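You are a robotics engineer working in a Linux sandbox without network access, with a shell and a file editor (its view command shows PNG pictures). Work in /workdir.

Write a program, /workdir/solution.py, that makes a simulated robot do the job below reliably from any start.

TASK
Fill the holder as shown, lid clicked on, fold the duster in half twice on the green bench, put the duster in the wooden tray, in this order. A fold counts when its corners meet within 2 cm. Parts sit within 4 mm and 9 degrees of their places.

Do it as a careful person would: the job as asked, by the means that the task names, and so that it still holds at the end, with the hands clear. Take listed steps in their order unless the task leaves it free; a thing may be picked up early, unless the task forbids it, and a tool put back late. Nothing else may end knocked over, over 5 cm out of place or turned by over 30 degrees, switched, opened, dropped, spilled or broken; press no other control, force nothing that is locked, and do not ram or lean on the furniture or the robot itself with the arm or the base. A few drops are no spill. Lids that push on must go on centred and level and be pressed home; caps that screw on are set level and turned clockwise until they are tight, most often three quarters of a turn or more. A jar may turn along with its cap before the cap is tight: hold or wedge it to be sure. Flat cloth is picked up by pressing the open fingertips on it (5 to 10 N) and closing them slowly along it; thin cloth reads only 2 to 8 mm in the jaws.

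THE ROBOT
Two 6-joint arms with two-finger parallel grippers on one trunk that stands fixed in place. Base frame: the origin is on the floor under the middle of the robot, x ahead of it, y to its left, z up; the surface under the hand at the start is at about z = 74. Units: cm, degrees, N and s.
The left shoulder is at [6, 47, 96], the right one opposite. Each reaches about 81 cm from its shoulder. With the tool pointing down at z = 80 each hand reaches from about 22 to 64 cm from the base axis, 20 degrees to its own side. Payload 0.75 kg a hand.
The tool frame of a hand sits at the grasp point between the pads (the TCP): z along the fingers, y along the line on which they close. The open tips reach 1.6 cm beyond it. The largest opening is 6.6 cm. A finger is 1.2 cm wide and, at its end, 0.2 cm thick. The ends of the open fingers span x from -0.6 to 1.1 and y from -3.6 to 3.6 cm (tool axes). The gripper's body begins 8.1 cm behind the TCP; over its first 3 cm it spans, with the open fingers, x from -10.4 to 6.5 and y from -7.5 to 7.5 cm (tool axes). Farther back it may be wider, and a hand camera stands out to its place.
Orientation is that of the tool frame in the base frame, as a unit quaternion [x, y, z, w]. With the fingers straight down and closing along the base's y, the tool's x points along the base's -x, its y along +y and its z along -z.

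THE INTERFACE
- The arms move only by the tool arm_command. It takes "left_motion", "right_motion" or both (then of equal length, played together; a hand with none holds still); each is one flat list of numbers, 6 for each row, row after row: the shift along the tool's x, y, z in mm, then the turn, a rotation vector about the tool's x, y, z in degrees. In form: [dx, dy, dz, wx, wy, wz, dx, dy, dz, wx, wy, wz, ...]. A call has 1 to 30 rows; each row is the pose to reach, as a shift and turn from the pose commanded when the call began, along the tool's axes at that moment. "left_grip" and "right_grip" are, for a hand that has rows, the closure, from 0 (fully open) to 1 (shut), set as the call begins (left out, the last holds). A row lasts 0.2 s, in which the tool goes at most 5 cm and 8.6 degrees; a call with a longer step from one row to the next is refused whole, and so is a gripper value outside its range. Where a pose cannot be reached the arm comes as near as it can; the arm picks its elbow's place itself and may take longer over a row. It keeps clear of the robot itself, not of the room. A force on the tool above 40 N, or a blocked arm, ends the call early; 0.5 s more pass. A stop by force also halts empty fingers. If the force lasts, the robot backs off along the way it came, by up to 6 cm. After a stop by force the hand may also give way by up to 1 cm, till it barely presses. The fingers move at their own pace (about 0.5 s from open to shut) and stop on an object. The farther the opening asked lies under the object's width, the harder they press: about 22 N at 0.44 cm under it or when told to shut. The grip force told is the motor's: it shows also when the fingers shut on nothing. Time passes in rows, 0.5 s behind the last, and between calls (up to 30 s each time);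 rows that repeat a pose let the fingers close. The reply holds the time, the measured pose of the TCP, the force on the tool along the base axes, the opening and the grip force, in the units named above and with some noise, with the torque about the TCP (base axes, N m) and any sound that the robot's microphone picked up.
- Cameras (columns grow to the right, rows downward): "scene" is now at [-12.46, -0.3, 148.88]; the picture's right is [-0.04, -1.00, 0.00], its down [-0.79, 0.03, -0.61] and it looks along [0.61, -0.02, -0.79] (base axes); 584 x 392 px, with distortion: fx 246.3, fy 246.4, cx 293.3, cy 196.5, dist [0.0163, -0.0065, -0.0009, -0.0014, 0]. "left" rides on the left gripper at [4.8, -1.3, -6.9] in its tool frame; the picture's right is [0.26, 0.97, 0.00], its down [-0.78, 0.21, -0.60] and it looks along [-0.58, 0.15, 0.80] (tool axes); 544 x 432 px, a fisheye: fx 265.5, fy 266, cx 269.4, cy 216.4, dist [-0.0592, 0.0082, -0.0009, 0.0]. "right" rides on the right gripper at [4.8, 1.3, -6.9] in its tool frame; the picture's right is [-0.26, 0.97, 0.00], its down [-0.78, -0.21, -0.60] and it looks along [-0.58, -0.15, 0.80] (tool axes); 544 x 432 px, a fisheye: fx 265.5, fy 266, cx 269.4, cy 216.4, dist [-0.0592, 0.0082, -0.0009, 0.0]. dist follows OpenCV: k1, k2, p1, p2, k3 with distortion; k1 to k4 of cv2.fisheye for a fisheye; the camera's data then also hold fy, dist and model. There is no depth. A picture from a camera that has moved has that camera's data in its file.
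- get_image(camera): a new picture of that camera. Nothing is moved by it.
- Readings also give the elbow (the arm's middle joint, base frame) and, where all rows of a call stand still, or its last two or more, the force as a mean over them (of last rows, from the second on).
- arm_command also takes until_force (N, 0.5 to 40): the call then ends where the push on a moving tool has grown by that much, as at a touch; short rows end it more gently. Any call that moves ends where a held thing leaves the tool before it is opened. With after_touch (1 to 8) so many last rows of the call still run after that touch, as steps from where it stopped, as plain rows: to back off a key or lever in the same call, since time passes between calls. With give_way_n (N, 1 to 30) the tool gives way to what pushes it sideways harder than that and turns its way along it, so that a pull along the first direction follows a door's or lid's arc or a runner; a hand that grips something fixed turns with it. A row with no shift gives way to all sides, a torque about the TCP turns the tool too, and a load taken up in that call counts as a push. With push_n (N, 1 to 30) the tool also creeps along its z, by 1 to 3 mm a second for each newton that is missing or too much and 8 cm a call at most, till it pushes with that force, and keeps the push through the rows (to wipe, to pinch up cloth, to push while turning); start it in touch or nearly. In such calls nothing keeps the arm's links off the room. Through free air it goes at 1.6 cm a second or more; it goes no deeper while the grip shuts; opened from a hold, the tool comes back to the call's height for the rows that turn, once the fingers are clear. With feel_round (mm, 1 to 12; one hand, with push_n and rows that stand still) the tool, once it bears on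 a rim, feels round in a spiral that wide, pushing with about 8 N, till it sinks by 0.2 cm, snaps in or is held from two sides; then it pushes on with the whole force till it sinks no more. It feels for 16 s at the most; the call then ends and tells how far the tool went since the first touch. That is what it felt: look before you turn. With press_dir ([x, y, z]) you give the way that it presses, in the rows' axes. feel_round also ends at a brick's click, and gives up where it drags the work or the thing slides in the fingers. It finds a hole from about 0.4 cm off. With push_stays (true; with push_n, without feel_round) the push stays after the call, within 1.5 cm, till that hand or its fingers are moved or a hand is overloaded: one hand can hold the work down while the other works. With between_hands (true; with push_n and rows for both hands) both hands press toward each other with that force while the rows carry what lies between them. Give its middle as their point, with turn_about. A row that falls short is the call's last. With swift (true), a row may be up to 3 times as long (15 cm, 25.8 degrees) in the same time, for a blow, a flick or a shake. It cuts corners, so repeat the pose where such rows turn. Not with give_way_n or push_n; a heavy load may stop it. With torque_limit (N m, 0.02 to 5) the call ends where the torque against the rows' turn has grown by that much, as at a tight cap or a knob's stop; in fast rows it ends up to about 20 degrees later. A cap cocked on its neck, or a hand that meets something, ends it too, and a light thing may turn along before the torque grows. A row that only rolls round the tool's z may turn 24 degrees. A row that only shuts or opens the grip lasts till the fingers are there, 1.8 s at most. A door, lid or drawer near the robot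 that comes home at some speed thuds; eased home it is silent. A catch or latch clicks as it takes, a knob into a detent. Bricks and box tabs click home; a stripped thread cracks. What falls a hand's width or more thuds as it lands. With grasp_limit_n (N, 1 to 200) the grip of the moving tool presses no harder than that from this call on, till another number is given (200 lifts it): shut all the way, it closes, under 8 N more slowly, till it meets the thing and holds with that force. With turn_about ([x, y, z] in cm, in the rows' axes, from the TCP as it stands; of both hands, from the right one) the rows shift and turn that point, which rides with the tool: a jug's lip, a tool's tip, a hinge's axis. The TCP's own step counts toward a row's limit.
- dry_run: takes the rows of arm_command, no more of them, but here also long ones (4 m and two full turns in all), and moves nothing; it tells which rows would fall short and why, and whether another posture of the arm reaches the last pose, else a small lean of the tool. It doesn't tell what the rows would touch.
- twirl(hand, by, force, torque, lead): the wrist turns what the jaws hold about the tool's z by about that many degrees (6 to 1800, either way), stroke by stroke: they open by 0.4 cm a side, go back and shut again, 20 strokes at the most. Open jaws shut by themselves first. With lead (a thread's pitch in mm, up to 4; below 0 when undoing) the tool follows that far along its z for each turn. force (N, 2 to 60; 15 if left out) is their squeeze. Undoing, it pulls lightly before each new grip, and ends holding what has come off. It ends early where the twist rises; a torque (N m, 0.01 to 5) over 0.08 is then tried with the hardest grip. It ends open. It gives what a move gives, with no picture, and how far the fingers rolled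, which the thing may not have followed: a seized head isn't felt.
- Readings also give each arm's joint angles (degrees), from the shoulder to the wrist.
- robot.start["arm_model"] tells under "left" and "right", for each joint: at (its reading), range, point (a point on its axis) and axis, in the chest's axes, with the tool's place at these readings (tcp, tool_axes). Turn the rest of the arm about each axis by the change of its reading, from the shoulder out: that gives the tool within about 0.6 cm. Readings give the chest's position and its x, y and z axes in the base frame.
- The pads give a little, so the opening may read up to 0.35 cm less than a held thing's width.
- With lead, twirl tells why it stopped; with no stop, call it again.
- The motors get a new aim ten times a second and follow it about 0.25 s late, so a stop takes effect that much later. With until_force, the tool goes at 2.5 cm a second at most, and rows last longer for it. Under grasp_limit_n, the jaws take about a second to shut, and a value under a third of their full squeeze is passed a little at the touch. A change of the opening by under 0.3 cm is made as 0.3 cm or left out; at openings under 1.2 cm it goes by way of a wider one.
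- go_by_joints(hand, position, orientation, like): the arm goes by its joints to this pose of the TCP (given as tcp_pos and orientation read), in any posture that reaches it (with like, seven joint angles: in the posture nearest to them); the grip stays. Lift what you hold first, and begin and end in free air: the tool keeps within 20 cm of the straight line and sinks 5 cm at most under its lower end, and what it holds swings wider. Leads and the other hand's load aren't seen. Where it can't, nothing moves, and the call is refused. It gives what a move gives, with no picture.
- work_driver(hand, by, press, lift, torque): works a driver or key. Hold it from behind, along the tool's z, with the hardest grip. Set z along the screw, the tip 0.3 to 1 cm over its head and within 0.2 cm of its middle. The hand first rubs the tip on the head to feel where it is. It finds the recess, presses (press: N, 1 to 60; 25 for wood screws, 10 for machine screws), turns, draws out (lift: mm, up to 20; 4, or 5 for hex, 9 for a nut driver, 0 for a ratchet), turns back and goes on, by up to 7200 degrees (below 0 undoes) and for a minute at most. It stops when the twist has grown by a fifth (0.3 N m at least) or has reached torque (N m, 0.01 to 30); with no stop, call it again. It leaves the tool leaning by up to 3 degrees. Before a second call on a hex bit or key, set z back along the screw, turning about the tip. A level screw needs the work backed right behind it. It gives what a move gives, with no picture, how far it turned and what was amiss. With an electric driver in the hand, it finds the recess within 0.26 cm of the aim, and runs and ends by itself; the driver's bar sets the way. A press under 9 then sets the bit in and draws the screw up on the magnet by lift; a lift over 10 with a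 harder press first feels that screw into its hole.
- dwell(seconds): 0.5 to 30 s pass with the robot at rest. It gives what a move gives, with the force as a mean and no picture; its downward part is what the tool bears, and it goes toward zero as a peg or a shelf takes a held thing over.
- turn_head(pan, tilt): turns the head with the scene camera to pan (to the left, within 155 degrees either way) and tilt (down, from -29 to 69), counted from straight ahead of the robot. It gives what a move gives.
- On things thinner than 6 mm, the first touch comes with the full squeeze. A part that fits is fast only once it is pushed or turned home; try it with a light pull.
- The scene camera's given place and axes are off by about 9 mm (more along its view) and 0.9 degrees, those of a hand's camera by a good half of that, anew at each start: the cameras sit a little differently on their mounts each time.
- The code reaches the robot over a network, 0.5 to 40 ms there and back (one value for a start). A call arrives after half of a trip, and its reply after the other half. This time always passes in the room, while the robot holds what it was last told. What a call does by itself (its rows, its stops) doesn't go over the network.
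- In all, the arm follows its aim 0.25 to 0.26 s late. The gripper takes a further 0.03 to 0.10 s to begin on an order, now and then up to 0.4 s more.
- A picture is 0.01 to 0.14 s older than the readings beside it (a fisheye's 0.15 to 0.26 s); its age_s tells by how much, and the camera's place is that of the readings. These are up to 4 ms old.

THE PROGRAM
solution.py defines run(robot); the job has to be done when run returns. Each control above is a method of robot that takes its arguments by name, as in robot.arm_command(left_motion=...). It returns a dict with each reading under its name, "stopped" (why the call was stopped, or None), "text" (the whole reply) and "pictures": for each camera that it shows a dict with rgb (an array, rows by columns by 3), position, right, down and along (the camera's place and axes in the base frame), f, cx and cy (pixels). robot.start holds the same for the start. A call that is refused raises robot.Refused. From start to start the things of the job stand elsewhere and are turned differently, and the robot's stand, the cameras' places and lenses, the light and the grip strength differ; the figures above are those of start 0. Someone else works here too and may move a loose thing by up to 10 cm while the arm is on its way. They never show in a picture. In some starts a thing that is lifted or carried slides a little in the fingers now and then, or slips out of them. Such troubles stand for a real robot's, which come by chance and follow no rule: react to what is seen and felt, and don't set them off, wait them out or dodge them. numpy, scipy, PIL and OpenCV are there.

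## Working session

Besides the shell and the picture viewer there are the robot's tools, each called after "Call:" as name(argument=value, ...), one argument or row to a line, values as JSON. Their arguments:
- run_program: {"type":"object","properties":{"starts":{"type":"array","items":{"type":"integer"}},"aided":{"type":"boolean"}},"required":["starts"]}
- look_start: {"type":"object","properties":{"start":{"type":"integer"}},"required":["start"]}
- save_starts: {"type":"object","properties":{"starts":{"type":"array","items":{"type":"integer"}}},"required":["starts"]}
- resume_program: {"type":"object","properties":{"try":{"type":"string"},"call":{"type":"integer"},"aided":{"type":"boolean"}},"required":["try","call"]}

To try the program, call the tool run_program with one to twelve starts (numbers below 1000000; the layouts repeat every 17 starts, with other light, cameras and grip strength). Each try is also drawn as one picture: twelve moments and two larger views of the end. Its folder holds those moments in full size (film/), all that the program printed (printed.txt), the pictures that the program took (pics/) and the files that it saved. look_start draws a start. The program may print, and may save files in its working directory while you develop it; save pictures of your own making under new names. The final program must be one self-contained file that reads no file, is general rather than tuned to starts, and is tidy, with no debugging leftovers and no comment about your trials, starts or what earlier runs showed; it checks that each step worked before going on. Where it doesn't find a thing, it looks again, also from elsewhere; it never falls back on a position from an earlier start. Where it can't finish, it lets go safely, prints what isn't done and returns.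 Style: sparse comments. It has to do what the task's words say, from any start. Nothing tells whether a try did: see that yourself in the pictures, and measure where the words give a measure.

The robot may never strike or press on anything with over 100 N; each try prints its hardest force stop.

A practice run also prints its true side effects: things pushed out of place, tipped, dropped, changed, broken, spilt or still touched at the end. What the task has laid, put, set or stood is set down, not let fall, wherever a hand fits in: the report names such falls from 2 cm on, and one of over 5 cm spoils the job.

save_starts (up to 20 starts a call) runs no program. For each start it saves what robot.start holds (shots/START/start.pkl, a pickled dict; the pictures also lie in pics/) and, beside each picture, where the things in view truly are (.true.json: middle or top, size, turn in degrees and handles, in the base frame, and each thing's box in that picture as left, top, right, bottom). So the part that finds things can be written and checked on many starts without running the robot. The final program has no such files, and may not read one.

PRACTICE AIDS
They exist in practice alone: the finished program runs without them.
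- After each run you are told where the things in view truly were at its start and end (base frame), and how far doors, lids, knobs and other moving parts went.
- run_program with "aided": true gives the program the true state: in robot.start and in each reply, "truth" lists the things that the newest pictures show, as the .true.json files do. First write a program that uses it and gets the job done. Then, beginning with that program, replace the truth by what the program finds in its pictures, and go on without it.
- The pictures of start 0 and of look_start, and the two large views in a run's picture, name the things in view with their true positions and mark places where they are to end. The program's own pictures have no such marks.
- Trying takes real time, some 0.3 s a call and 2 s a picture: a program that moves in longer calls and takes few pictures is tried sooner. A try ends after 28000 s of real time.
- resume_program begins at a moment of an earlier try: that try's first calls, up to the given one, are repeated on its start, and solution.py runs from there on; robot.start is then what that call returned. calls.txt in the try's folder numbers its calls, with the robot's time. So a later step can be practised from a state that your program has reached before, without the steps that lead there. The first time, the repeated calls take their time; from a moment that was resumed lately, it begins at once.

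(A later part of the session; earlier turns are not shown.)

View /workdir/pics/a.png

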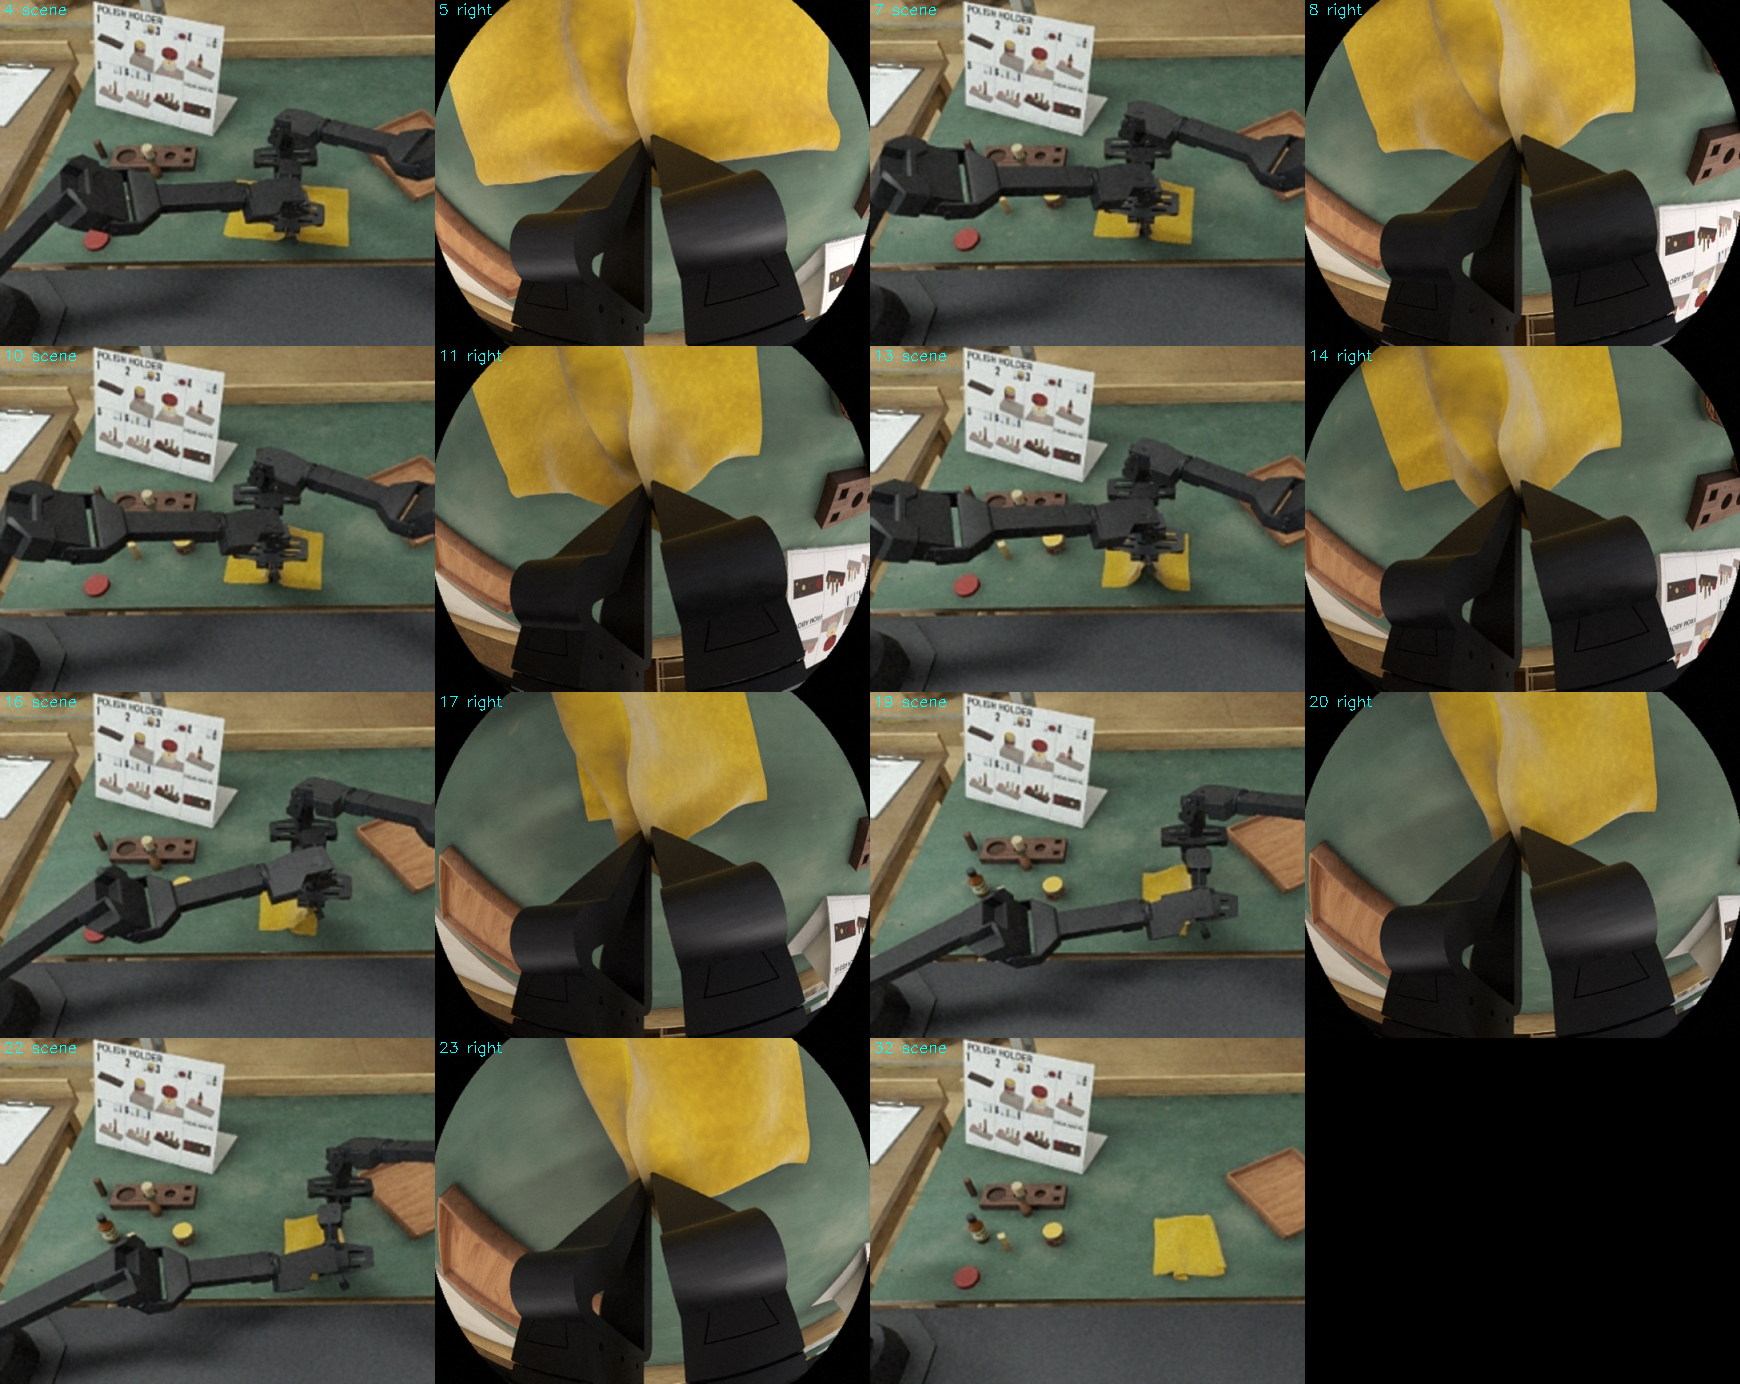

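```bash
cd /workdir; ls; wc -l src/*.py; cat src/fold.py
```

```text
anchor.py
ba.py
cal
camlib.py
colstat.py
crops.py
dbg.sh
errfit.py
fallback.py
fin.py
fric.py
grip.py
kin.py
last.sh
lb.sh
lc.sh
ld.py
lg.sh
lib.py
lib2.py
ma.sh
mb.sh
md.sh
mf.sh
mk.sh
mont.py
mr.sh
mv.sh
mx.sh
o1.txt
o2.txt
pics
pk.py
prof.py
runs
s2.sh
shots
show.py
solution.py
src
start0
states
states_old
sum.sh
t1.py
t10.py
t11.py
t12.py
t13.py
t14.py
t15.py
t16.py
t17.py
t18.py
t19.py
t2.py
t20.py
t21.py
t22.py
t23.py
t24.py
t25.py
t26.py
t27.py
t28.py
t29.py
t3.py
t30.py
t31.py
t32.py
t33.py
t34.py
t35.py
t36.py
t37.py
t38.py
t39.py
t4.py
t40.py
t41.py
t42.py
t43.py
t44.py
t45.py
t46.py
t47.py
t48.py
t5.py
t50.py
t51.py
t52.py
t53.py
t54.py
t55.py
t56.py
t57.py
t58.py
t59.py
t6.py
t60.py
t61.py
t62.py
t63.py
t64.py
t65.py
t66.py
t67.py
t68.py
t69.py
t7.py
t70.py
t71.py
t72.py
t73.py
t74.py
t75.py
t76.py
t77.py
t78.py
t79.py
t8.py
t80.py
t81.py
t82.py
t83.py
t84.py
t85.py
t86.py
t9.py
t90.py
t91.py
t92.py
t93.py
t94.py
tab.py
tri.py
   272 src/cell.py
   236 src/cell_126.py
    99 src/cloth.py
    90 src/cloth_118.py
    99 src/cloth_129.py
    53 src/cloth_old.py
   300 src/core.py
    92 src/dev.py
    25 src/e1.py
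    16 src/e10.py
    33 src/e11.py
    29 src/e12.py
    51 src/e13.py
    55 src/e14.py
    21 src/e14_.py
    68 src/e15.py
    34 src/e15_.py
    75 src/e16.py
    13 src/e16_.py
     5 src/e17.py
    43 src/e18.py
    45 src/e19.py
    23 src/e2.py
    16 src/e20.py
    29 src/e21.py
    16 src/e22.py
     5 src/e23.py
     5 src/e24.py
    31 src/e25.py
    24 src/e26.py
     4 src/e27.py
     3 src/e28.py
    13 src/e29.py
    24 src/e3.py
    14 src/e30.py
    24 src/e4.py
    43 src/e5.py
    39 src/e6.py
     9 src/e7.py
     7 src/e8.py
    16 src/e9.py
   346 src/fill.py
   288 src/fill_119.py
   322 src/fill_126.py
   345 src/fill_129.py
   470 src/fold.py
   314 src/fold_049.py
   319 src/fold_067.py
   408 src/fold_083.py
   422 src/fold_092.py
   412 src/fold_103.py
   430 src/fold_118.py
   451 src/fold_121.py
   462 src/fold_129.py
   223 src/fold_old.py
   238 src/g.py
    50 src/main.py
   101 src/survey.py
    61 src/t_.py
    20 src/t_all.py
    50 src/t_b1.py
    42 src/t_b2.py
    78 src/t_c.py
    21 src/t_cal.py
    40 src/t_cloth1.py
    33 src/t_drop.py
    24 src/t_fast.py
    16 src/t_fill.py
    17 src/t_fold.py
    17 src/t_hand.py
    24 src/t_model.py
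    22 src/t_mot.py
    20 src/t_res.py
    62 src/tow_t.py
     7 src/v1.py
     7 src/v2.py
     5 src/v3.py
   553 src/vision.py
   524 src/vision_126.py
    12 src/x.py
     4 src/x1.py
    15 src/x10.py
    10 src/x11.py
    15 src/x12.py
    23 src/x13.py
    23 src/x2.py
    28 src/x3.py
    33 src/x4.py
     3 src/x5.py
     3 src/x6.py
    22 src/x7.py
    27 src/x8.py
    16 src/x9.py
    24 src/x_.py
    21 src/y1.py
    43 src/y2.py
    36 src/y3.py
  9701 total


PINCH = 4.5
INSET = 2.35
SKEW = 0.7
LOOKOUT = Pose(-10.5 * UP)
SLANTS = (0, -6, 5, 10, -10, 18, -18, 25, -25, 32, -32, 38, -38, 44, -44)
NEAREST = 21.5
SCOOP, BITE, LOW = 4.5, 2.2, 0.15
TILT = 28
HIGH = 7
V = dict(far=2.35, lean=15, past=0.9, ls=0.15, rs=0.3, heel=0.44, hb=0.1, wide=5.5, t1=30)


def crease_between(left, right):
    """The frame of a fold line: midway between the spots, its y toward the left hand's."""
    return standing(*(left + right)[:2] / 2, heading(left - right) - 90)


def pinch_spots(edges, first=3.0, second=3.0):
    a, b = (edge.mean(0) for edge in edges)
    return np.array([a + first * unit(b - a), b + second * unit(a - b)])


def extents(corners):
    """The outline's length ahead and across."""
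    sides = np.linalg.norm(corners - np.roll(corners, 1, 0), axis=1)
    return sides[::2].mean(), sides[1::2].mean()


class Folder:
    """Folds by pinching the fold line at both ends, lifting till the halves hang together and laying them down."""

    def __init__(self, cell):
        self.cell, self.rig = cell, cell.rig
        self.left, self.right = self.arms = cell.rig.arms
        self.hand, self.fist = hand_points(PINCH), hand_points(0.5)
        self.side = self.brink = self.view = self.outline = None
        self.overreaches = 0

    # ------------------------------------------------------------ planning

    def is_free(self, frame, xs, ys):
        """Whether this rectangle lies on the bench, clear of what stands there."""
        spots = frame(lattice(xs, ys, [0.0], 1.0))
        bench = sample(self.view.likeness("green yellow straw"), self.view.project(spots))
        near = spots[:, 0] < spots[:, 0].min() + 4
        return (bench[near] > 0.3).mean() > 0.97 and self.cell.clearance([Pose(1.5 * UP)], spots) > 0.8

    def workable(self, arm, tools, frames, *without):
        """Those of the tool poses, given in the frames, that the arm can keep through all of them."""
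        body = self.hand[self.hand[:, 2] < -6]
        for tool in tools:
            poses = [frames[0] @ tool @ LOOKOUT] + [frame @ tool for frame in frames]
            hands = [self.hand] * 2 + [self.fist] * (len(poses) - 3) + [self.hand]
            if min(pose(body)[:, 2].min() for pose in poses) > BENCH + 1.3 and arm.spans(poses) and arm.keeps_to(poses) and \
                    all(self.cell.clearance([pose], hand, *without) > 1.3 for pose, hand in zip(poses, hands)):
                yield tool

    def has_gap(self):
        """Whether the duster can hang between the robot and the bench."""
        return self.brink - 1.5 > NEAREST

    def stations(self, crease, landing):
        """The frames that the fold line passes from the bench up and round, and those on its way down."""
        drop = self.side / 2 - 2
        # The hem is drawn over the bench's edge, or else swept along the bench, so that all layers lie flat.
        x, z = (self.brink - 2.5, drop - 5) if self.has_gap() else (NEAREST, drop + 0.8)
        start, end = np.array([x - landing.p[0], 0, z]), np.array([drop - 2, 0, 4.0])
        down = [landing @ Pose(start + (end - start) * (t, 0, t ** 1.8)) for t in np.linspace(0, 1, 5)]
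        over = down[0].at_height(BENCH + drop + 2.8)
        top = crease.shifted(4 * unit((over.p - crease.p) * (1, 1, 0))).at_height(over.p[2])
        return [crease, crease.shifted(6 * UP)] + [top.toward(over, share) for share in np.linspace(0, 1, 5)], down

    def plan_hands(self, spots, frames, layered=False):
        """Tool poses at two spots that keep the hands within reach and clear of each other through the frames."""
        axes = [[downward(side * yaw, lean) for lean in SLANTS for side in (1, -1)] for yaw in (-90, 90)]
        if layered:
            axes[0] = [downward(-90, lean) for lean in (V['lean'], 20, 25)]
        options = [self.workable(arm, [fingertips(spot, R) for R in choices], frames)
                   for arm, spot, choices in zip(self.arms, frames[0].inverse()(spots), axes)]
        firsts = [next(choices, None) for choices in options]
        if not all(firsts):
            return None
        options = [[first, *itertools.islice(choices, 8)] for first, choices in zip(firsts, options)]
        for ranks in sorted(itertools.product(*(range(len(choices)) for choices in options)), key=lambda r: (layered * r[0], sum(r))):
            pair = [choices[rank] for choices, rank in zip(options, ranks)]
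            clouds = [[(tool @ back)(self.hand) for tool in pair] for back in (Pose(), LOOKOUT)]
            if all(cKDTree(a).query(b, distance_upper_bound=3.0)[0].min() > 1.9 for a, b in clouds):
                return {arm: frames[0] @ tool for arm, tool in zip(self.arms, pair)}

    def plan_fold(self, spots, landing, layered=False):
        return self.plan_hands(spots, sum(self.stations(crease_between(*spots), landing), []), layered)

    def plan_second(self, near, far):
        """The landing and the hands for a strip with these long edges."""
        spots, quarter = pinch_spots([near, far], 1.2, INSET), self.side / 4
        if self.plan_hands(spots, [crease_between(*spots)], True):
            for landing in (standing(x, y) for x in max(29.8, self.brink + 1.9) + np.arange(0, 6, 1.5) for y in (-8, -10.5, -5, -13, -2)):
                if self.is_free(landing, (-1, 2 * quarter + 1), (-quarter - 1, quarter + 1)):
                    hands = self.plan_fold(spots, landing, True)
                    if hands and self.plan_tow(landing @ Pose((quarter + 0.3) * AHEAD), quarter, [TILT]):
                        return landing, hands

    def landings(self):
        """Places for the first fold that leave the second one within reach."""
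        half = self.side / 2
        places = sorted(itertools.product(np.arange(28.6, 38, 0.75), np.arange(-11.5, 2, 0.75)), key=lambda p: np.hypot(p[0] - 30.9, p[1] + 5.5))
        for spare, landing in itertools.product((1.0, 0.5, 0.0), [standing(*place) for place in places]):
            # The strip never lands quite where it is meant to.
            slips = spare * np.array([[1, 1, 0], [-0.5, 0, 0]])
            if self.is_free(landing, (-0.8 - spare, half + 1), np.array([-1, 1]) * (half - 0.5 + spare)) and \
                    all(self.plan_second(*(landing([[dx, half, 0], [dx, -half, 0]]) + slip for dx in (0.5, half))) for slip in slips):
                yield landing

    def shifts(self, corners):
        """The moves by which the duster could be drawn over the bench, the shortest first."""
        if not self.overreaches:
            yield 0 * AHEAD
        for shift in (turn([0, 0, way]) @ AHEAD * far for far in (3, 6, 9, 12) for way in (180, 155, 205, 135, 225, 90, -90, 0)):
            moved = corners + shift
            border = np.linspace(moved, np.roll(moved, 1, 0), 20).reshape(-1, 3)
            if self.cell.clearance([Pose(3 * UP)], border) > 0.5 and self.is_free(standing(*moved[:2].mean(0)[:2]), (1, 3), (-5, 5)):
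                yield shift

    def plan_first(self, corners):
        """How far the duster must be drawn in first, the landing and the hands."""
        landings = list(itertools.islice(self.landings(), 2))
        for shift, landing in itertools.product(self.shifts(corners), landings):
            hands = self.plan_fold(pinch_spots([corners[[0, 3]], corners[[1, 2]]]) + shift, landing)
            if hands:
                return shift, landing, hands
        raise Trouble("the duster lies where the hands can't fold it")

    def tow_paths(self, packet, spot):
        """Ways into the tray for a packet that is drawn by this spot and follows like a trailer."""
        tray, t = self.cell.tray, np.linspace(0, 1, 25)[:, None]
        axle = Pose(-0.16 * (self.side / 2) ** 2 / spot[0] * AHEAD)
        start = packet @ axle
        goals = [tray.pose @ standing(0, 0, yaw, 0) @ standing(V['past'], -1.0, 5, 0) @ axle for yaw in range(0, 360, 90)]
        course = tray.pose.p - packet.p if np.linalg.norm(tray.pose.p - packet.p) > 12 else start.R[:, 0]
        for goal in sorted(goals, key=lambda goal: -goal.R[:, 0] @ course)[:2]:
            bend = min(8.0, 0.3 * np.linalg.norm(goal.p - start.p))
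            knots = np.array([start.p, start.p + bend * start.R[:, 0], goal.p - bend * goal.R[:, 0], goal.p])
            curve = np.hstack([(1 - t) ** 3, 3 * t * (1 - t) ** 2, 3 * t * t * (1 - t), t ** 3]) @ knots
            ways = np.hstack([(1 - t) ** 2, 2 * t * (1 - t), t * t]) @ np.diff(knots, axis=0)
            frames = [standing(*p[:2], heading(way)) @ axle.inverse() @ Pose(spot) for p, way in zip(curve, ways)]
            outside = np.minimum.accumulate([tray.depth_outside(tray.pose.inverse()(frame.p + 1.5 * UP)) for frame in frames])
            rises = np.minimum(np.interp(outside, [1, 8], [HIGH, 1.2]), np.interp(np.linalg.norm(curve - goal.p, axis=1), [0, 7], [1.5, HIGH]))
            yield [frame.shifted(rise * UP) for frame, rise in zip(frames, rises)]

    def plan_tow(self, packet, front, tilts=(TILT, 20)):
        """The tool's poses to look from, to grip the last fold line at and to draw the packet into the tray."""
        tray, spot = self.cell.tray, np.array([front - BITE, -0.3, 0])
        for tilt, path, lean in itertools.product(tilts, self.tow_paths(packet, spot), (0, 10, 18, 25, 31, 36)):
            tipped = packet @ Pose(spot, turn([0, tilt, 0]))
            wide = tipped.shifted(LOW * UP + SCOOP / 2 * tipped.R[:, 0] * (1, 1, -1))
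            # The hand leans to reach the packet and rights itself on the way.
            righted = [frame @ Pose(R=turn([min(1, i / 8) * min(0, 14 - lean), 0, 0])) for i, frame in enumerate(path)]
            frames = [packet @ Pose(spot), wide.shifted(3 * UP), wide, tipped] + righted
            for tool in self.workable(self.right, [fingertips(0, downward(90, lean))], frames, tray):
                poses = [frame @ tool for frame in frames]
                points = tray.pose.inverse()(np.concatenate([pose(hand_points(2.4)) for pose in poses]))
                if (np.abs(np.abs(points[points[:, 2] < tray.height + 0.6, :2]).max(1) - tray.half[0] + 0.35) > 1.0).all():
                    return poses[0] @ LOOKOUT, poses[3], poses[4:]

    # ------------------------------------------------------------ seeing

    def survey(self, pan=0):
        self.rig.call("turn_head", pan=pan, tilt=52)
        self.view = self.cell.look()
        self.brink = self.brink or bench_edge(self.view)
        self.cell.review_tray(self.view)
        self.outline = Outline(self.view, self.cell.clutter())
        SNAP(self, "outline area %.0f ext %.1f %.1f" % (self.outline.area, *extents(self.outline.corners)), ())
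        return self.outline

    def check_unmoved(self):
        if not Outline(self.cell.look(), self.cell.clutter()).lies_within(self.outline):
            raise Setback("the duster no longer lies where it lay")

    def find_rim(self, view, edge, inward, depth, length):
        """The frame on an edge midway between the borders on both sides, which lie length apart at that depth."""
        outline, across = Outline(view, self.cell.clutter(), self.outline, brink=self.brink), np.cross(UP, inward)
        ends = [outline.crossing(edge.mean(0) + depth * inward, way) for way in (across, -across)]
        middles = [end - way * length / 2 for end, way in zip(ends, (across, -across)) if end is not None]
        excess = (middles[0] - middles[1]) @ across if len(middles) == 2 else 0
        if abs(excess) > 1.5:
            middles, excess = [min(middles, key=lambda middle: abs((middle - edge.mean(0)) @ across))], 0
        rim = outline.crossing(np.mean(middles, 0), -inward, 2.5) if middles else None
        if rim is None or np.linalg.norm(rim - edge.mean(0)) > 3.5:
            raise Setback("the duster's edge is not where it should be")
        # The known length tells how far the camera really is from the bench.
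        rim = view.pose.p + (rim - view.pose.p) * length / (length + excess)
        print("  rim", rim, "ends", len(middles), excess)
        return standing(*rim[:2], heading(inward), rim[2])

    def aim_at_layers(self, view, rim, tool, reach):
        """The tool with its heel on the lower layer, which juts out, and its toe on the upper one."""
< truncated 9 characters >ower, upper = layer_edges(view, rim, (-PINCH / 2, PINCH / 2), reach)
        print("  band", lower, upper - lower)
        for less in (0, 3, 6, 9, 12):
            R = turn(less * rim.R[:, 1]) @ tool.R
            depths = np.maximum(upper - V['heel'] - V['hb'], lower + 0.3)
            R = turn([0, 0, np.clip(np.degrees((depths[0] - depths[1]) / PINCH), -4, 4)]) @ R
            aim = Pose(rim(depths.mean() * AHEAD) - R @ HEEL, R)
            # The robot keeps off its own body by what its motors read.
            if off_trunk(self.left.forward(self.left.joint_path([aim])[0])(self.hand)) > 1.0:
                print("  less", less) if less else None
                return aim
        raise Setback("the duster lies too near to the robot")

    def is_lifted(self, rim):
        """Whether the left hand's camera sees the bare bench under that part of the edge."""
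        view = self.cell.look(self.left)
        tones = sample(view.tones, view.project(rim(lattice((0.4, 0.9), (-0.6, 0.6), [0.1], 0.15))))
        print("  lifted", (tones @ YELLOWNESS > 0.15).mean(), np.median(tones, 0))
        return (tones @ YELLOWNESS > 0.15).mean() < 0.7

    # ------------------------------------------------------------ handling

    def bear(self, arm, tool, force=7.0):
        """Sets both fingertips on the cloth evenly and presses with the shoulder and elbow, which keeps them level."""
        rig = self.rig
        rig.go(arm, tool.shifted(1.2 * UP), within=0.2)
        if arm.pose.gap(tool)[0] > 2.5:
            raise Setback(f"the {arm.side} hand can't get to the duster")
        goal, trim, extra = tool.shifted(0.2 * UP), np.zeros(6), 1.0
        for attempt in range(7):
            q = arm.joint_path([goal])[0]
            pose, axes, points = arm.chain(q)
            lever = -np.cross(axes, pose.p - points)[:, 2]
            slack = DEAD_BAND * np.clip(lever / 8, -1, 1)
            lifted = arm.joint_path([goal.shifted(0.3 * UP)], q)[0] - slack
            load = extra * (lever * force / STIFFNESS + slack)
            rig.aim(arm, [lifted + trim] * (2 if attempt else 0) + [q + share * load + trim for share in (0.5, 0.8, 1, 1, 1)])
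            tilt = np.degrees(np.arcsin(arm.pose.R[2, 1]))
            if 0.6 * force < arm.force[2] < 1.6 * force and abs(tilt) < 0.22:
                break
            goal = goal.at_height(arm.pose.p[2])
            extra += 0.2 * (int(arm.force[2] < 0.6 * force) - int(arm.force[2] > 1.6 * force))
            gain = np.cross(axes, tool.R[:, 1])[:, 2] * (0, 0, 0, 1, 1, 0)
            trim -= 0.8 * tilt * gain / (gain @ gain)
        print('   bear', attempt, arm.pose.p - tool.p, 'tilt', tilt, 'F', arm.force)

    def bear_on_layers(self, tool, short):
        """Bears on both layers with the left hand, its heel that far short of the upper one's edge."""
        arm = self.left
        for attempt in range(4):
            self.bear(arm, tool)
            heel = standing(*arm.pose(HEEL)[:2], heading(-arm.pose.R[:, 0]), arm.pose(HEEL)[2] - 0.1)
            lower, upper = np.array(layer_edges(self.cell.look(arm), heel @ Pose(-AHEAD), (-2, 2), 2.0)) - 1
            miss = upper.mean() - short
            print("  heel", lower, upper, heel.p[2] - BENCH)
            if attempt == 3 or abs(miss) < 0.26 or abs(miss) > 0.8 or lower.max() - miss > -0.3:
                return tool
            tool = tool.shifted(miss * heel.R[:, 0])

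    def hover(self, tools):
        """Brings the hands over the duster, the right one from its own side."""
        self.rig.grip(self.arms, PINCH)
        self.cell.travel(self.left, tools[self.left], floor=84)
        self.cell.travel(self.right, tools[self.right].shifted(-10 * LEFT), floor=84)
        self.rig.go(self.right, tools[self.right])

    def withdraw(self):
        for arm in self.arms:
            for shift in (8 * UP, 5 * UP + 3 * unit(arm.shoulder - arm.pose.p)):
                if arm.pose.p[2] < BENCH + 9:
                    with suppress(NoWay):
                        self.rig.go(arm, arm.pose.shifted(shift), step=1.5)
        with suppress(NoWay):
            self.rig.together({arm: [arm.pose.shifted(2 * UP + 7 * unit(arm.shoulder * LEFT))] for arm in self.arms})
        self.cell.park(*self.arms)

    def draw(self, corners, shift):
        """Slides the duster by pressing both hands on it behind its near edge."""
        inward, across = unit(corners[3] - corners[0]), unit(corners[0] - corners[1])
        shift = shift + unit(shift)
        for depth in (5, 7, 9, 11):
            spots = corners[:2].mean(0) + depth * inward + np.outer((10, -10), across)
            frame = crease_between(*spots)
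            hands = self.plan_hands(spots, [frame, frame.shifted(shift), frame.shifted(shift + 10 * UP), frame.shifted(8 * UP)])
            if hands:
                self.hover({arm: tool.shifted(8 * UP) for arm, tool in hands.items()})
                self.rig.together({arm: [tool.shifted(1.5 * UP)] for arm, tool in hands.items()})
                self.check_unmoved()
                for arm, tool in hands.items():
                    self.bear(arm, tool, 5.0)
                self.rig.together({arm: [arm.pose.shifted(shift * share - 0.4 * UP) for share in (0.1, 1)] for arm in self.arms},
                                  step=0.7, pressing=True)
                return
        raise Trouble("the duster can't be drawn within reach")

    def trailing(self, arm, frame, tool, tilt):
        """The tool in that frame, its fingers trailing by as much of tilt as the arm allows."""
        for angle in np.linspace(tilt, 0, 11):
            pose = frame @ Pose(R=turn([0, angle, 0])) @ tool
            if not angle or arm.spans([pose]) and arm.posture(pose) is not None and self.cell.clearance([pose], self.hand) > 1.3:
                return pose

    def carry(self, hands, frames, tilts=None):
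        tilts = np.zeros((len(frames), 2)) if tilts is None else tilts
        goals = {arm: [self.trailing(arm, frame, hands[arm], tilt) for frame, tilt in zip(frames, column)]
                 for arm, column in zip(self.arms, np.transpose(tilts))}
        reply = self.rig.together(goals)
        return not reply["stopped"] and all(arm.pose.gap(goals[arm][-1])[0] < 2 and arm.width > 0.08 for arm in self.arms)

    def pinch(self, edges, hands, layered):
        """Pinches the fold line at both ends and lifts it a little; gives its frame and the tools in that frame."""
        rig = self.rig
        self.hover({arm: tool @ LOOKOUT for arm, tool in hands.items()})
        inward = unit(edges[1].mean(0) - edges[0].mean(0))
        views = [self.cell.look(arm) for arm in self.arms]
        rims = [self.find_rim(*row, self.side + SKEW * layered)
                for row in zip(views, edges, (inward, -inward), (2.0, 6.5) if layered else (2.5, 2.5))]
        tools = {arm: fingertips(rim(INSET * AHEAD), hands[arm].R) for arm, rim in zip(self.arms, rims)}
        if layered:
            rims[0] = rims[0] @ Pose(V['ls'] * LEFT)
            tools[self.left] = self.aim_at_layers(views[0], rims[0], hands[self.left], 4.0)
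            tools[self.right] = fingertips(rims[1]((V['far'], -V['rs'], 0)), hands[self.right].R)
            rig.grip(self.left, V['wide'])
            rig.go(self.left, tools[self.left].shifted(8 * UP))
        rig.together({arm: [tool @ Pose(-2.5 * UP)] for arm, tool in tools.items()})
        self.check_unmoved()
        if layered:
            tools[self.left] = self.aim_at_layers(self.cell.look(self.left), rims[0], hands[self.left], 3.0)
        failed = self.arms
        for attempt in range(3):
            for arm in failed:
                if layered and arm is self.left:
                    tools[arm] = self.bear_on_layers(tools[arm], V['heel'] - 0.08 * attempt)
                else:
                    tools[arm] = tools[arm].shifted(rims[self.arms.index(arm)].R[:, 0] * (0, -0.3, 0.7)[attempt])
                    self.bear(arm, tools[arm], 7 + attempt)
            rig.grip(failed, 0, grasp_limit_n=30)
            SNAP(self, "pinched", ("left", "right") if layered else ())
            crease = crease_between(*(tool(FINGERTIP) for tool in tools.values()))
            hands = {arm: crease.inverse() @ tool for arm, tool in tools.items()}
            failed = [arm for arm in self.arms if arm.width < 0.08]
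            if not failed:
                self.carry(hands, [crease.shifted(3 * UP)])
                failed = [arm for arm in self.arms if not 0.08 < arm.width < 0.6 or layered and arm is self.left and not self.is_lifted(rims[0])]
            if not failed:
                return crease, hands
            print("  AGAIN", [arm.side for arm in failed], self.left.width, self.right.width)
            # Opening the fingers on the bench spreads the ridge out again.
            rig.together({arm: [tool.shifted(-0.3 * UP)] for arm, tool in tools.items()}, step=0.8, pressing=True)
            for arm in self.arms if attempt == 2 else failed:
                rig.grip(arm, V['wide'] if layered and arm is self.left else PINCH)
        raise Setback("the duster is not in both hands")

    def fold(self, edges, landing, hands, layered):
        crease, hands = self.pinch(edges, hands, layered)
        up, down = self.stations(crease, landing)
        tilts = np.outer([0.3, 0.7, 1, 1, 1], (V['t1'], V['t1']))
        if layered:
            # Trailing fingers bend the layers less, so that the upper ones don't run long.
            tilts = np.outer([0.3, 0.7, 1, 1, 1], (25, 15)) if self.has_gap() else np.linspace((45, 45), (25, 15), len(down))
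        try:
            held = self.carry(hands, up[1:])
            SNAP(self, "hanging", ())
            # The pauses let the hem stop swinging.
            for frame, tilt in zip(down, tilts):
                held &= self.carry(hands, [frame], [tilt])
        finally:
            if max(arm.pose.p[2] for arm in self.arms) > BENCH + 9:
                self.carry(hands, down[-1:])
            self.rig.grip(self.arms, 3.3)
        self.carry(hands, [down[-1] @ Pose((1, 0, 4))])
        if not held:
            raise Setback("the duster has slipped from a hand")

    def fold_first(self, corners):
        shift, landing, hands = self.plan_first(corners)
        print("plan", shift, landing.p, DESC(hands))
        if shift.any():
            self.draw(corners, shift)
        else:
            self.fold([corners[[0, 3]], corners[[1, 2]]], landing, hands, False)

    def fold_second(self, corners):
        for shift in self.shifts(corners):
            plan = self.plan_second(corners[:2] + shift, corners[2:] + shift)
            if plan:
                print("plan", shift, plan[0].p, DESC(plan[1]))
                return self.draw(corners, shift) if shift.any() else self.fold([corners[:2], corners[2:]], *plan, True)
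        raise Trouble("the folded duster lies where the hands can't fold it again")

    def scoop(self, tool):
        """Slides one finger in under the fold while the other comes straight down, so that no layer is dragged."""
        rig, arm = self.rig, self.right
        across = tool.R[:, 1] * (1, 1, -1) * -np.sign(tool.R[2, 1])
        grips = {width: tool.shifted(LOW * UP + width / 2 * across) for width in np.linspace(SCOOP, 1.4, 5)}
        rig.go(arm, grips[SCOOP].shifted(3 * UP))
        self.check_unmoved()
        rig.go(arm, grips.pop(SCOOP), step=1.0, within=0.15)
        for width, grip in grips.items():
            rig.go(arm, grip, right_grip=1 - width / OPEN)
        rig.grip(arm, 0, grasp_limit_n=30)

    def tow(self, packet):
        """Grips the packet by its last fold line, which is ahead in its frame, and draws it into the tray."""
        cell, rig, arm = self.cell, self.rig, self.right
        plan = self.plan_tow(packet, self.side / 4)
        if not plan:
            raise Trouble("the folded duster lies where the hand can't draw it into the tray")
        rig.grip(arm, SCOOP)
        cell.travel(arm, plan[0], floor=82)
        rim = Outline(cell.look(arm), cell.clutter(), self.outline, packet.p[2] + 1.0).crossing(packet.at_height(BENCH)(4.5 * AHEAD), packet.R[:, 0])
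        if rim is None:
            raise Setback("the duster's fold line is not to be seen")
        lookout, grip, path = self.plan_tow(packet, packet.inverse()(rim)[0]) or plan
        print("tow", packet.p, packet.inverse()(rim)[0], DESC({arm: lookout}), np.degrees(np.arcsin(grip.R[2, 1])))
        cell.travel(arm, lookout, floor=82)
        self.scoop(grip)
        SNAP(self, "gripped", ("right",))
        try:
            if arm.width < 0.08 or rig.go(arm, *path, step=2.0)["stopped"]:
                raise Setback("the folded duster is not in the hand")
            SNAP(self, "towed", ("right",))
        finally:
            rig.grip(arm, 2.4)

    # ------------------------------------------------------------ the steps

    def count_folds(self, outline):
        """How often the duster is folded, going by its outline."""
        shares = np.array(extents(outline.corners)) / self.side
        for folds, shape in enumerate(((1, 1), (0.5, 1), (0.5, 0.5))):
            if np.abs(shares / shape - 1).max() < 0.2 and outline.area > 0.8 * np.prod(shares * self.side):
                return folds
        raise Trouble("the duster lies rumpled")

    def fold_twice(self):
        self.side = max(extents(self.survey().corners)) + 0.2
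        for _ in range(10):
            folds = self.count_folds(self.outline)
            if folds == 2:
                return
            try:
                self.fold_second(self.outline.box()) if folds else self.fold_first(self.outline.corners)
                self.overreaches = 0
            except NoWay as setback:
                print("  SETBACK", setback)
                self.overreaches += 1
            except Setback as setback:
                print("  SETBACK", setback)
            self.withdraw()
            self.survey()
        raise Trouble("the duster can't be picked up")

    def stow(self):
        tray, yaw = self.cell.tray, 0.0
        for _ in range(4):
            corners = self.outline.corners
            inside = np.abs(tray.pose.inverse()(corners)[:, :2]).max()
            print("inside", inside, turn([0, 0, -yaw])[:2] @ (corners.mean(0) - tray.pose.p), wrap(heading(corners[3] + corners[2] - corners[0] - corners[1]) - heading(tray.pose.R[:, 0]), 90))
            if inside < tray.half[0] - 0.3:
                return
            sides = corners[[3, 2]] - corners[[0, 1]]
            yaw += wrap(heading(sides.sum(0) + np.cross(corners[0] + corners[3] - corners[1] - corners[2], UP)) - yaw, 90)
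            try:
                self.tow(standing(*corners.mean(0)[:2], yaw))
                yaw = heading(self.right.pose.R[:, 1] * -1)
            except Setback as setback:
                print("  SETBACK", setback)
            self.withdraw()
            self.survey(-25)
        raise Trouble("the duster does not lie inside the tray")
```

```bash
cd /workdir; cat src/cloth.py; cat src/x13.py; cat ma.sh mf.sh mk.sh fin.py
```

```text
# ---------------------------------------------------------------- the duster

FINGERTIP = np.array([0.3, 0.0, TIP])
HEEL = np.array([0.78, 0.0, TIP])
STIFFNESS = 700.0
YELLOWNESS = np.float32([-0.6, 1, 0])


class Outline:
    """The duster's border as one view shows it, taken as lying at the height z."""

    def __init__(self, view, others, known=None, z=BENCH + 0.15, brink=0.0):
        spacing = 0.125 if known else 0.25
        xs, ys = np.arange(12, 90, spacing), np.arange(-76, 42, spacing)
        grid = np.dstack([*np.meshgrid(xs, ys), np.full((len(ys), len(xs)), z)])
        pixels = view.project(grid)
        seen = sample(view.free & (1 - covered(view, others)), pixels, cv2.INTER_NEAREST) * (xs > brink)
        warm, yellow = (seen * sample(tone, pixels) for tone in (view.tones[..., 0], view.tones @ YELLOWNESS))
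        if known:
            hull = cv2.convexHull(((known.points[:, :2] - (xs[0], ys[0])) / spacing).astype(np.int32))
            inside = cv2.fillConvexPoly(np.zeros_like(seen), hull, 1)
            sure = seen & cv2.erode(inside, np.ones((33, 33), np.uint8)) > 0
            # Glare bleaches the yellow, but the duster stays redder than the bench and less red than wood.
            own = max(np.median(warm[sure]) if sure.any() else 0, 0.12)
            mask = (warm > 0.5 * own) & (warm < 1.25 * own) & (yellow + 0.6 * warm > -0.02) | (warm > 0.5 * own) & (yellow > 0.2)
            mask &= cv2.dilate(inside, np.ones((49, 49), np.uint8)) > 0
        else:
            sure = (yellow > 0.27) & (sample(view.likeness("yellow"), pixels) > 0.5)
            mask = (yellow > 0.15) | (yellow > 0.07) & (sample(view.likeness("sheen"), pixels) > 0.5)
        mask = cv2.morphologyEx(mask.astype(np.uint8), cv2.MORPH_OPEN, np.ones((5, 5) if known else (3, 3), np.uint8))
        count, labels = cv2.connectedComponents(mask)
        votes = np.bincount(labels[sure & (mask > 0)], minlength=count)
        if votes.max() * spacing ** 2 < 15:
            raise Setback("the duster is not to be seen")
        mask = (votes > (0.02 if known else 0.99) * votes.max())[labels].astype(np.uint8)
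        contours = cv2.findContours(mask, cv2.RETR_EXTERNAL, cv2.CHAIN_APPROX_NONE)[0]
        columns, rows = np.vstack(contours)[:, 0].T
        self.points = grid[rows, columns] * (1, 1, 0) + BENCH * UP
        self.clear = cv2.erode(seen, np.ones((7, 7), np.uint8))[rows, columns] > 0
        self.area = sum(cv2.contourArea(contour) for contour in contours) * spacing ** 2
        centre, _, angle = cv2.minAreaRect(self.points[:, :2].astype(np.float32))
        local = standing(*centre, wrap(angle, 90)).inverse()(self.points)
        # Near left, near right, far right, far left.
        self.corners = self.points[[np.argmax(local @ (x, y, 0)) for x, y in ((-1, 1), (-1, -1), (1, -1), (1, 1))]]

    def box(self):
        """The corners, squared up along the far edge; that is a fold line, and straight."""
        a, b = self.corners[2:]
        frame = standing(*(a + b)[:2] / 2, heading(b - a) - 90)
        xs, ys, _ = frame.inverse()(self.points).T
        near = (np.abs(xs) < 2) & (np.abs(ys) < 0.35 * np.linalg.norm(b - a))
        frame = frame @ Pose(R=turn([0, 0, -np.degrees(np.polyfit(ys[near], xs[near], 1)[0])]))
        xs, ys, _ = frame.inverse()(self.corners).T
        return frame(np.c_[(xs + xs[[1, 0, 3, 2]]) / 2, (ys + ys[::-1]) / 2, np.zeros(4)])

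    def lies_within(self, other):
        """Whether all that shows of the duster lies inside the other outline."""
        hull = cv2.convexHull(other.points[:, :2].astype(np.float32))
        return np.mean([cv2.pointPolygonTest(hull, (x, y), True) < -1.0 for x, y, _ in self.points[::3]]) < 0.03

    def crossing(self, origin, way, width=1.5):
        """Where a ray from a point inside leaves the border for good; None where that is hidden."""
        rays = self.points - origin
        along = rays @ way
        near = (np.abs(np.cross(rays, way)[:, 2]) < width) & (along > 0)
        if near.any():
            near &= self.clear & (along > along[near].max() - 1.5)
        return origin + way * np.median(along[near]) if near.sum() > 3 else None


def layer_edges(view, frame, places, reach=4.0):
    """How far along the frame's x the lower and the upper layer begin, at these places along its y."""
    step = 0.05
    xs, ys = np.arange(-1.5, 3.5, step), np.arange(-reach, reach + 0.01, 0.1)
    pixels = view.project(frame(np.dstack([*np.meshgrid(xs, ys), np.full((len(ys), len(xs)), 0.1)])))
    warm = sample(view.tones[..., 0], pixels)
    lower = xs[np.argmax((warm > 0.5 * np.median(warm[:, -20:])) & (xs >= xs[warm[:, xs < 0.5].argmin(1), None]), 1)]
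    lower = np.polyval(np.polyfit(ys, lower, int(reach)), ys)
    # The upper layer's edge shows as a thin dark line.
    light = np.log(sample(view.lens["rgb"][..., :2].astype(np.float32).sum(2), pixels) + 20)
    dark = np.minimum(np.roll(light, 4, 1), np.roll(light, -4, 1)) - light
    dark[(xs < lower[:, None] + 0.3) | (xs > xs[-5])] = 0
    lines = [x + slope * ys for x in xs[20:-15] for slope in np.arange(-0.14, 0.15, 0.02)]
    scores = [dark[np.arange(len(ys)), np.clip(np.searchsorted(xs, line), 0, len(xs) - 1)].mean() for line in lines]
    upper = lines[np.argmax(scores)] if max(scores) > 0.022 else lower
    return np.interp(places, ys, lower), np.interp(places, ys, upper)


def bench_edge(view):
    """How far ahead the bench begins."""
    xs, ys = np.arange(12, 45, 0.25), np.arange(-20, 16)
    green = sample(view.likeness("green yellow"), view.project(np.dstack([*np.meshgrid(xs, ys), np.full((len(ys), len(xs)), BENCH)])))
    return xs[np.argmax(np.cumsum((0.5 - green).mean(0)))]


def fingertips(spot, R):
    return Pose(spot - R @ FINGERTIP, R)

def reachy(f, arm, frame, tool, want):
    for angle in sorted(np.arange(-50, 51, 2.5), key=lambda a: abs(a - want)):
        for lean in (0, 5, 10, 15, 20):
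            pose = frame @ Pose(R=turn([0, angle, 0])) @ tool
            pose = Pose(pose(FINGERTIP), turn(-lean * LEFT)) @ Pose(-pose(FINGERTIP)) @ pose
            if arm.spans([pose]) and arm.posture(pose) is not None: return pose, angle, lean
    raise Trouble('no reach %s %s' % (arm.side, frame.p))

def exp(f):
    cell, rig = f.cell, f.rig; L, R = f.arms
    f.brink = 25; cell.look(); SNAP(f, 'start', ())
    tools = {a: a.pose for a in f.arms}
    crease = crease_between(*(t(FINGERTIP) for t in tools.values()))
    hands = {a: crease.inverse() @ t for a, t in tools.items()}
    print('crease', crease.p)
    for d, z, tilt in ARGS:
        frame = crease @ Pose((d, 0, z))
        got = {a: reachy(f, a, frame, hands[a], tilt) for a in f.arms}
        rig.together({a: [g[0]] for a, g in got.items()}, step=1.2)
        cell.look(); cell.look(R); C = np.array(cell.robot.truth['duster']['own_corners'])
        print((d, z), [g[1:] for g in got.values()], 'x', C[[0, 3, 2, 1], 0], 'y', C[[0, 3, 2, 1], 1], 'z', C[[0, 3, 2, 1], 2] - 74)
    rig.grip(f.arms, 3.3); rig.together({a: [a.pose.shifted(4 * UP)] for a in f.arms}); f.withdraw(); f.survey()
cd /workdir; (cat src/$1.py; echo "ARGS = $3") > src/x_.py; sh mx.sh x_ $2
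cd /workdir; (cat src/t_fast.py; [ -n "$2" ] && cat src/$2.py; echo "VARIANTS = $1") > src/t_.py; sh mk.sh t_
cd /workdir/src; cat core.py vision.py survey.py cell.py fill.py cloth.py fold.py main.py dev.py $1.py > ../solution.py; cd ..; python -c "import solution"
import re, sys
src = ''.join(open('/workdir/src/%s.py' % n).read() for n in 'core vision survey cell fill cloth fold main'.split())
out = []
for l in src.split('\n'):
    s = l.strip()
    if s.startswith(('print(', 'SNAP(')) and 'Not done' not in s:
        if out[-1].strip().startswith('except') and 'SETBACK", setback)' in s: out[-1] = out[-1].replace(' as setback', ''); out.append(l[:len(l) - len(l.lstrip())] + 'pass')
        continue
    out.append(l)
src = '\n'.join(out)
m = re.search(r'^V = (dict\(.*\))\n', src, re.M)
if m:
    V = eval(m.group(1)); src = src.replace(m.group(0), '')
    src = re.sub(r"V\['(\w+)'\]", lambda k: repr(V[k.group(1)]), src)
open('/workdir/solution.py', 'w').write(src)
assert not re.search(r'SNAP|DEV\(|DESC|robot\.n\b|V\.get', src)
compile(src, 'solution.py', 'exec')
print(len(src.split('\n')), 'lines')
```

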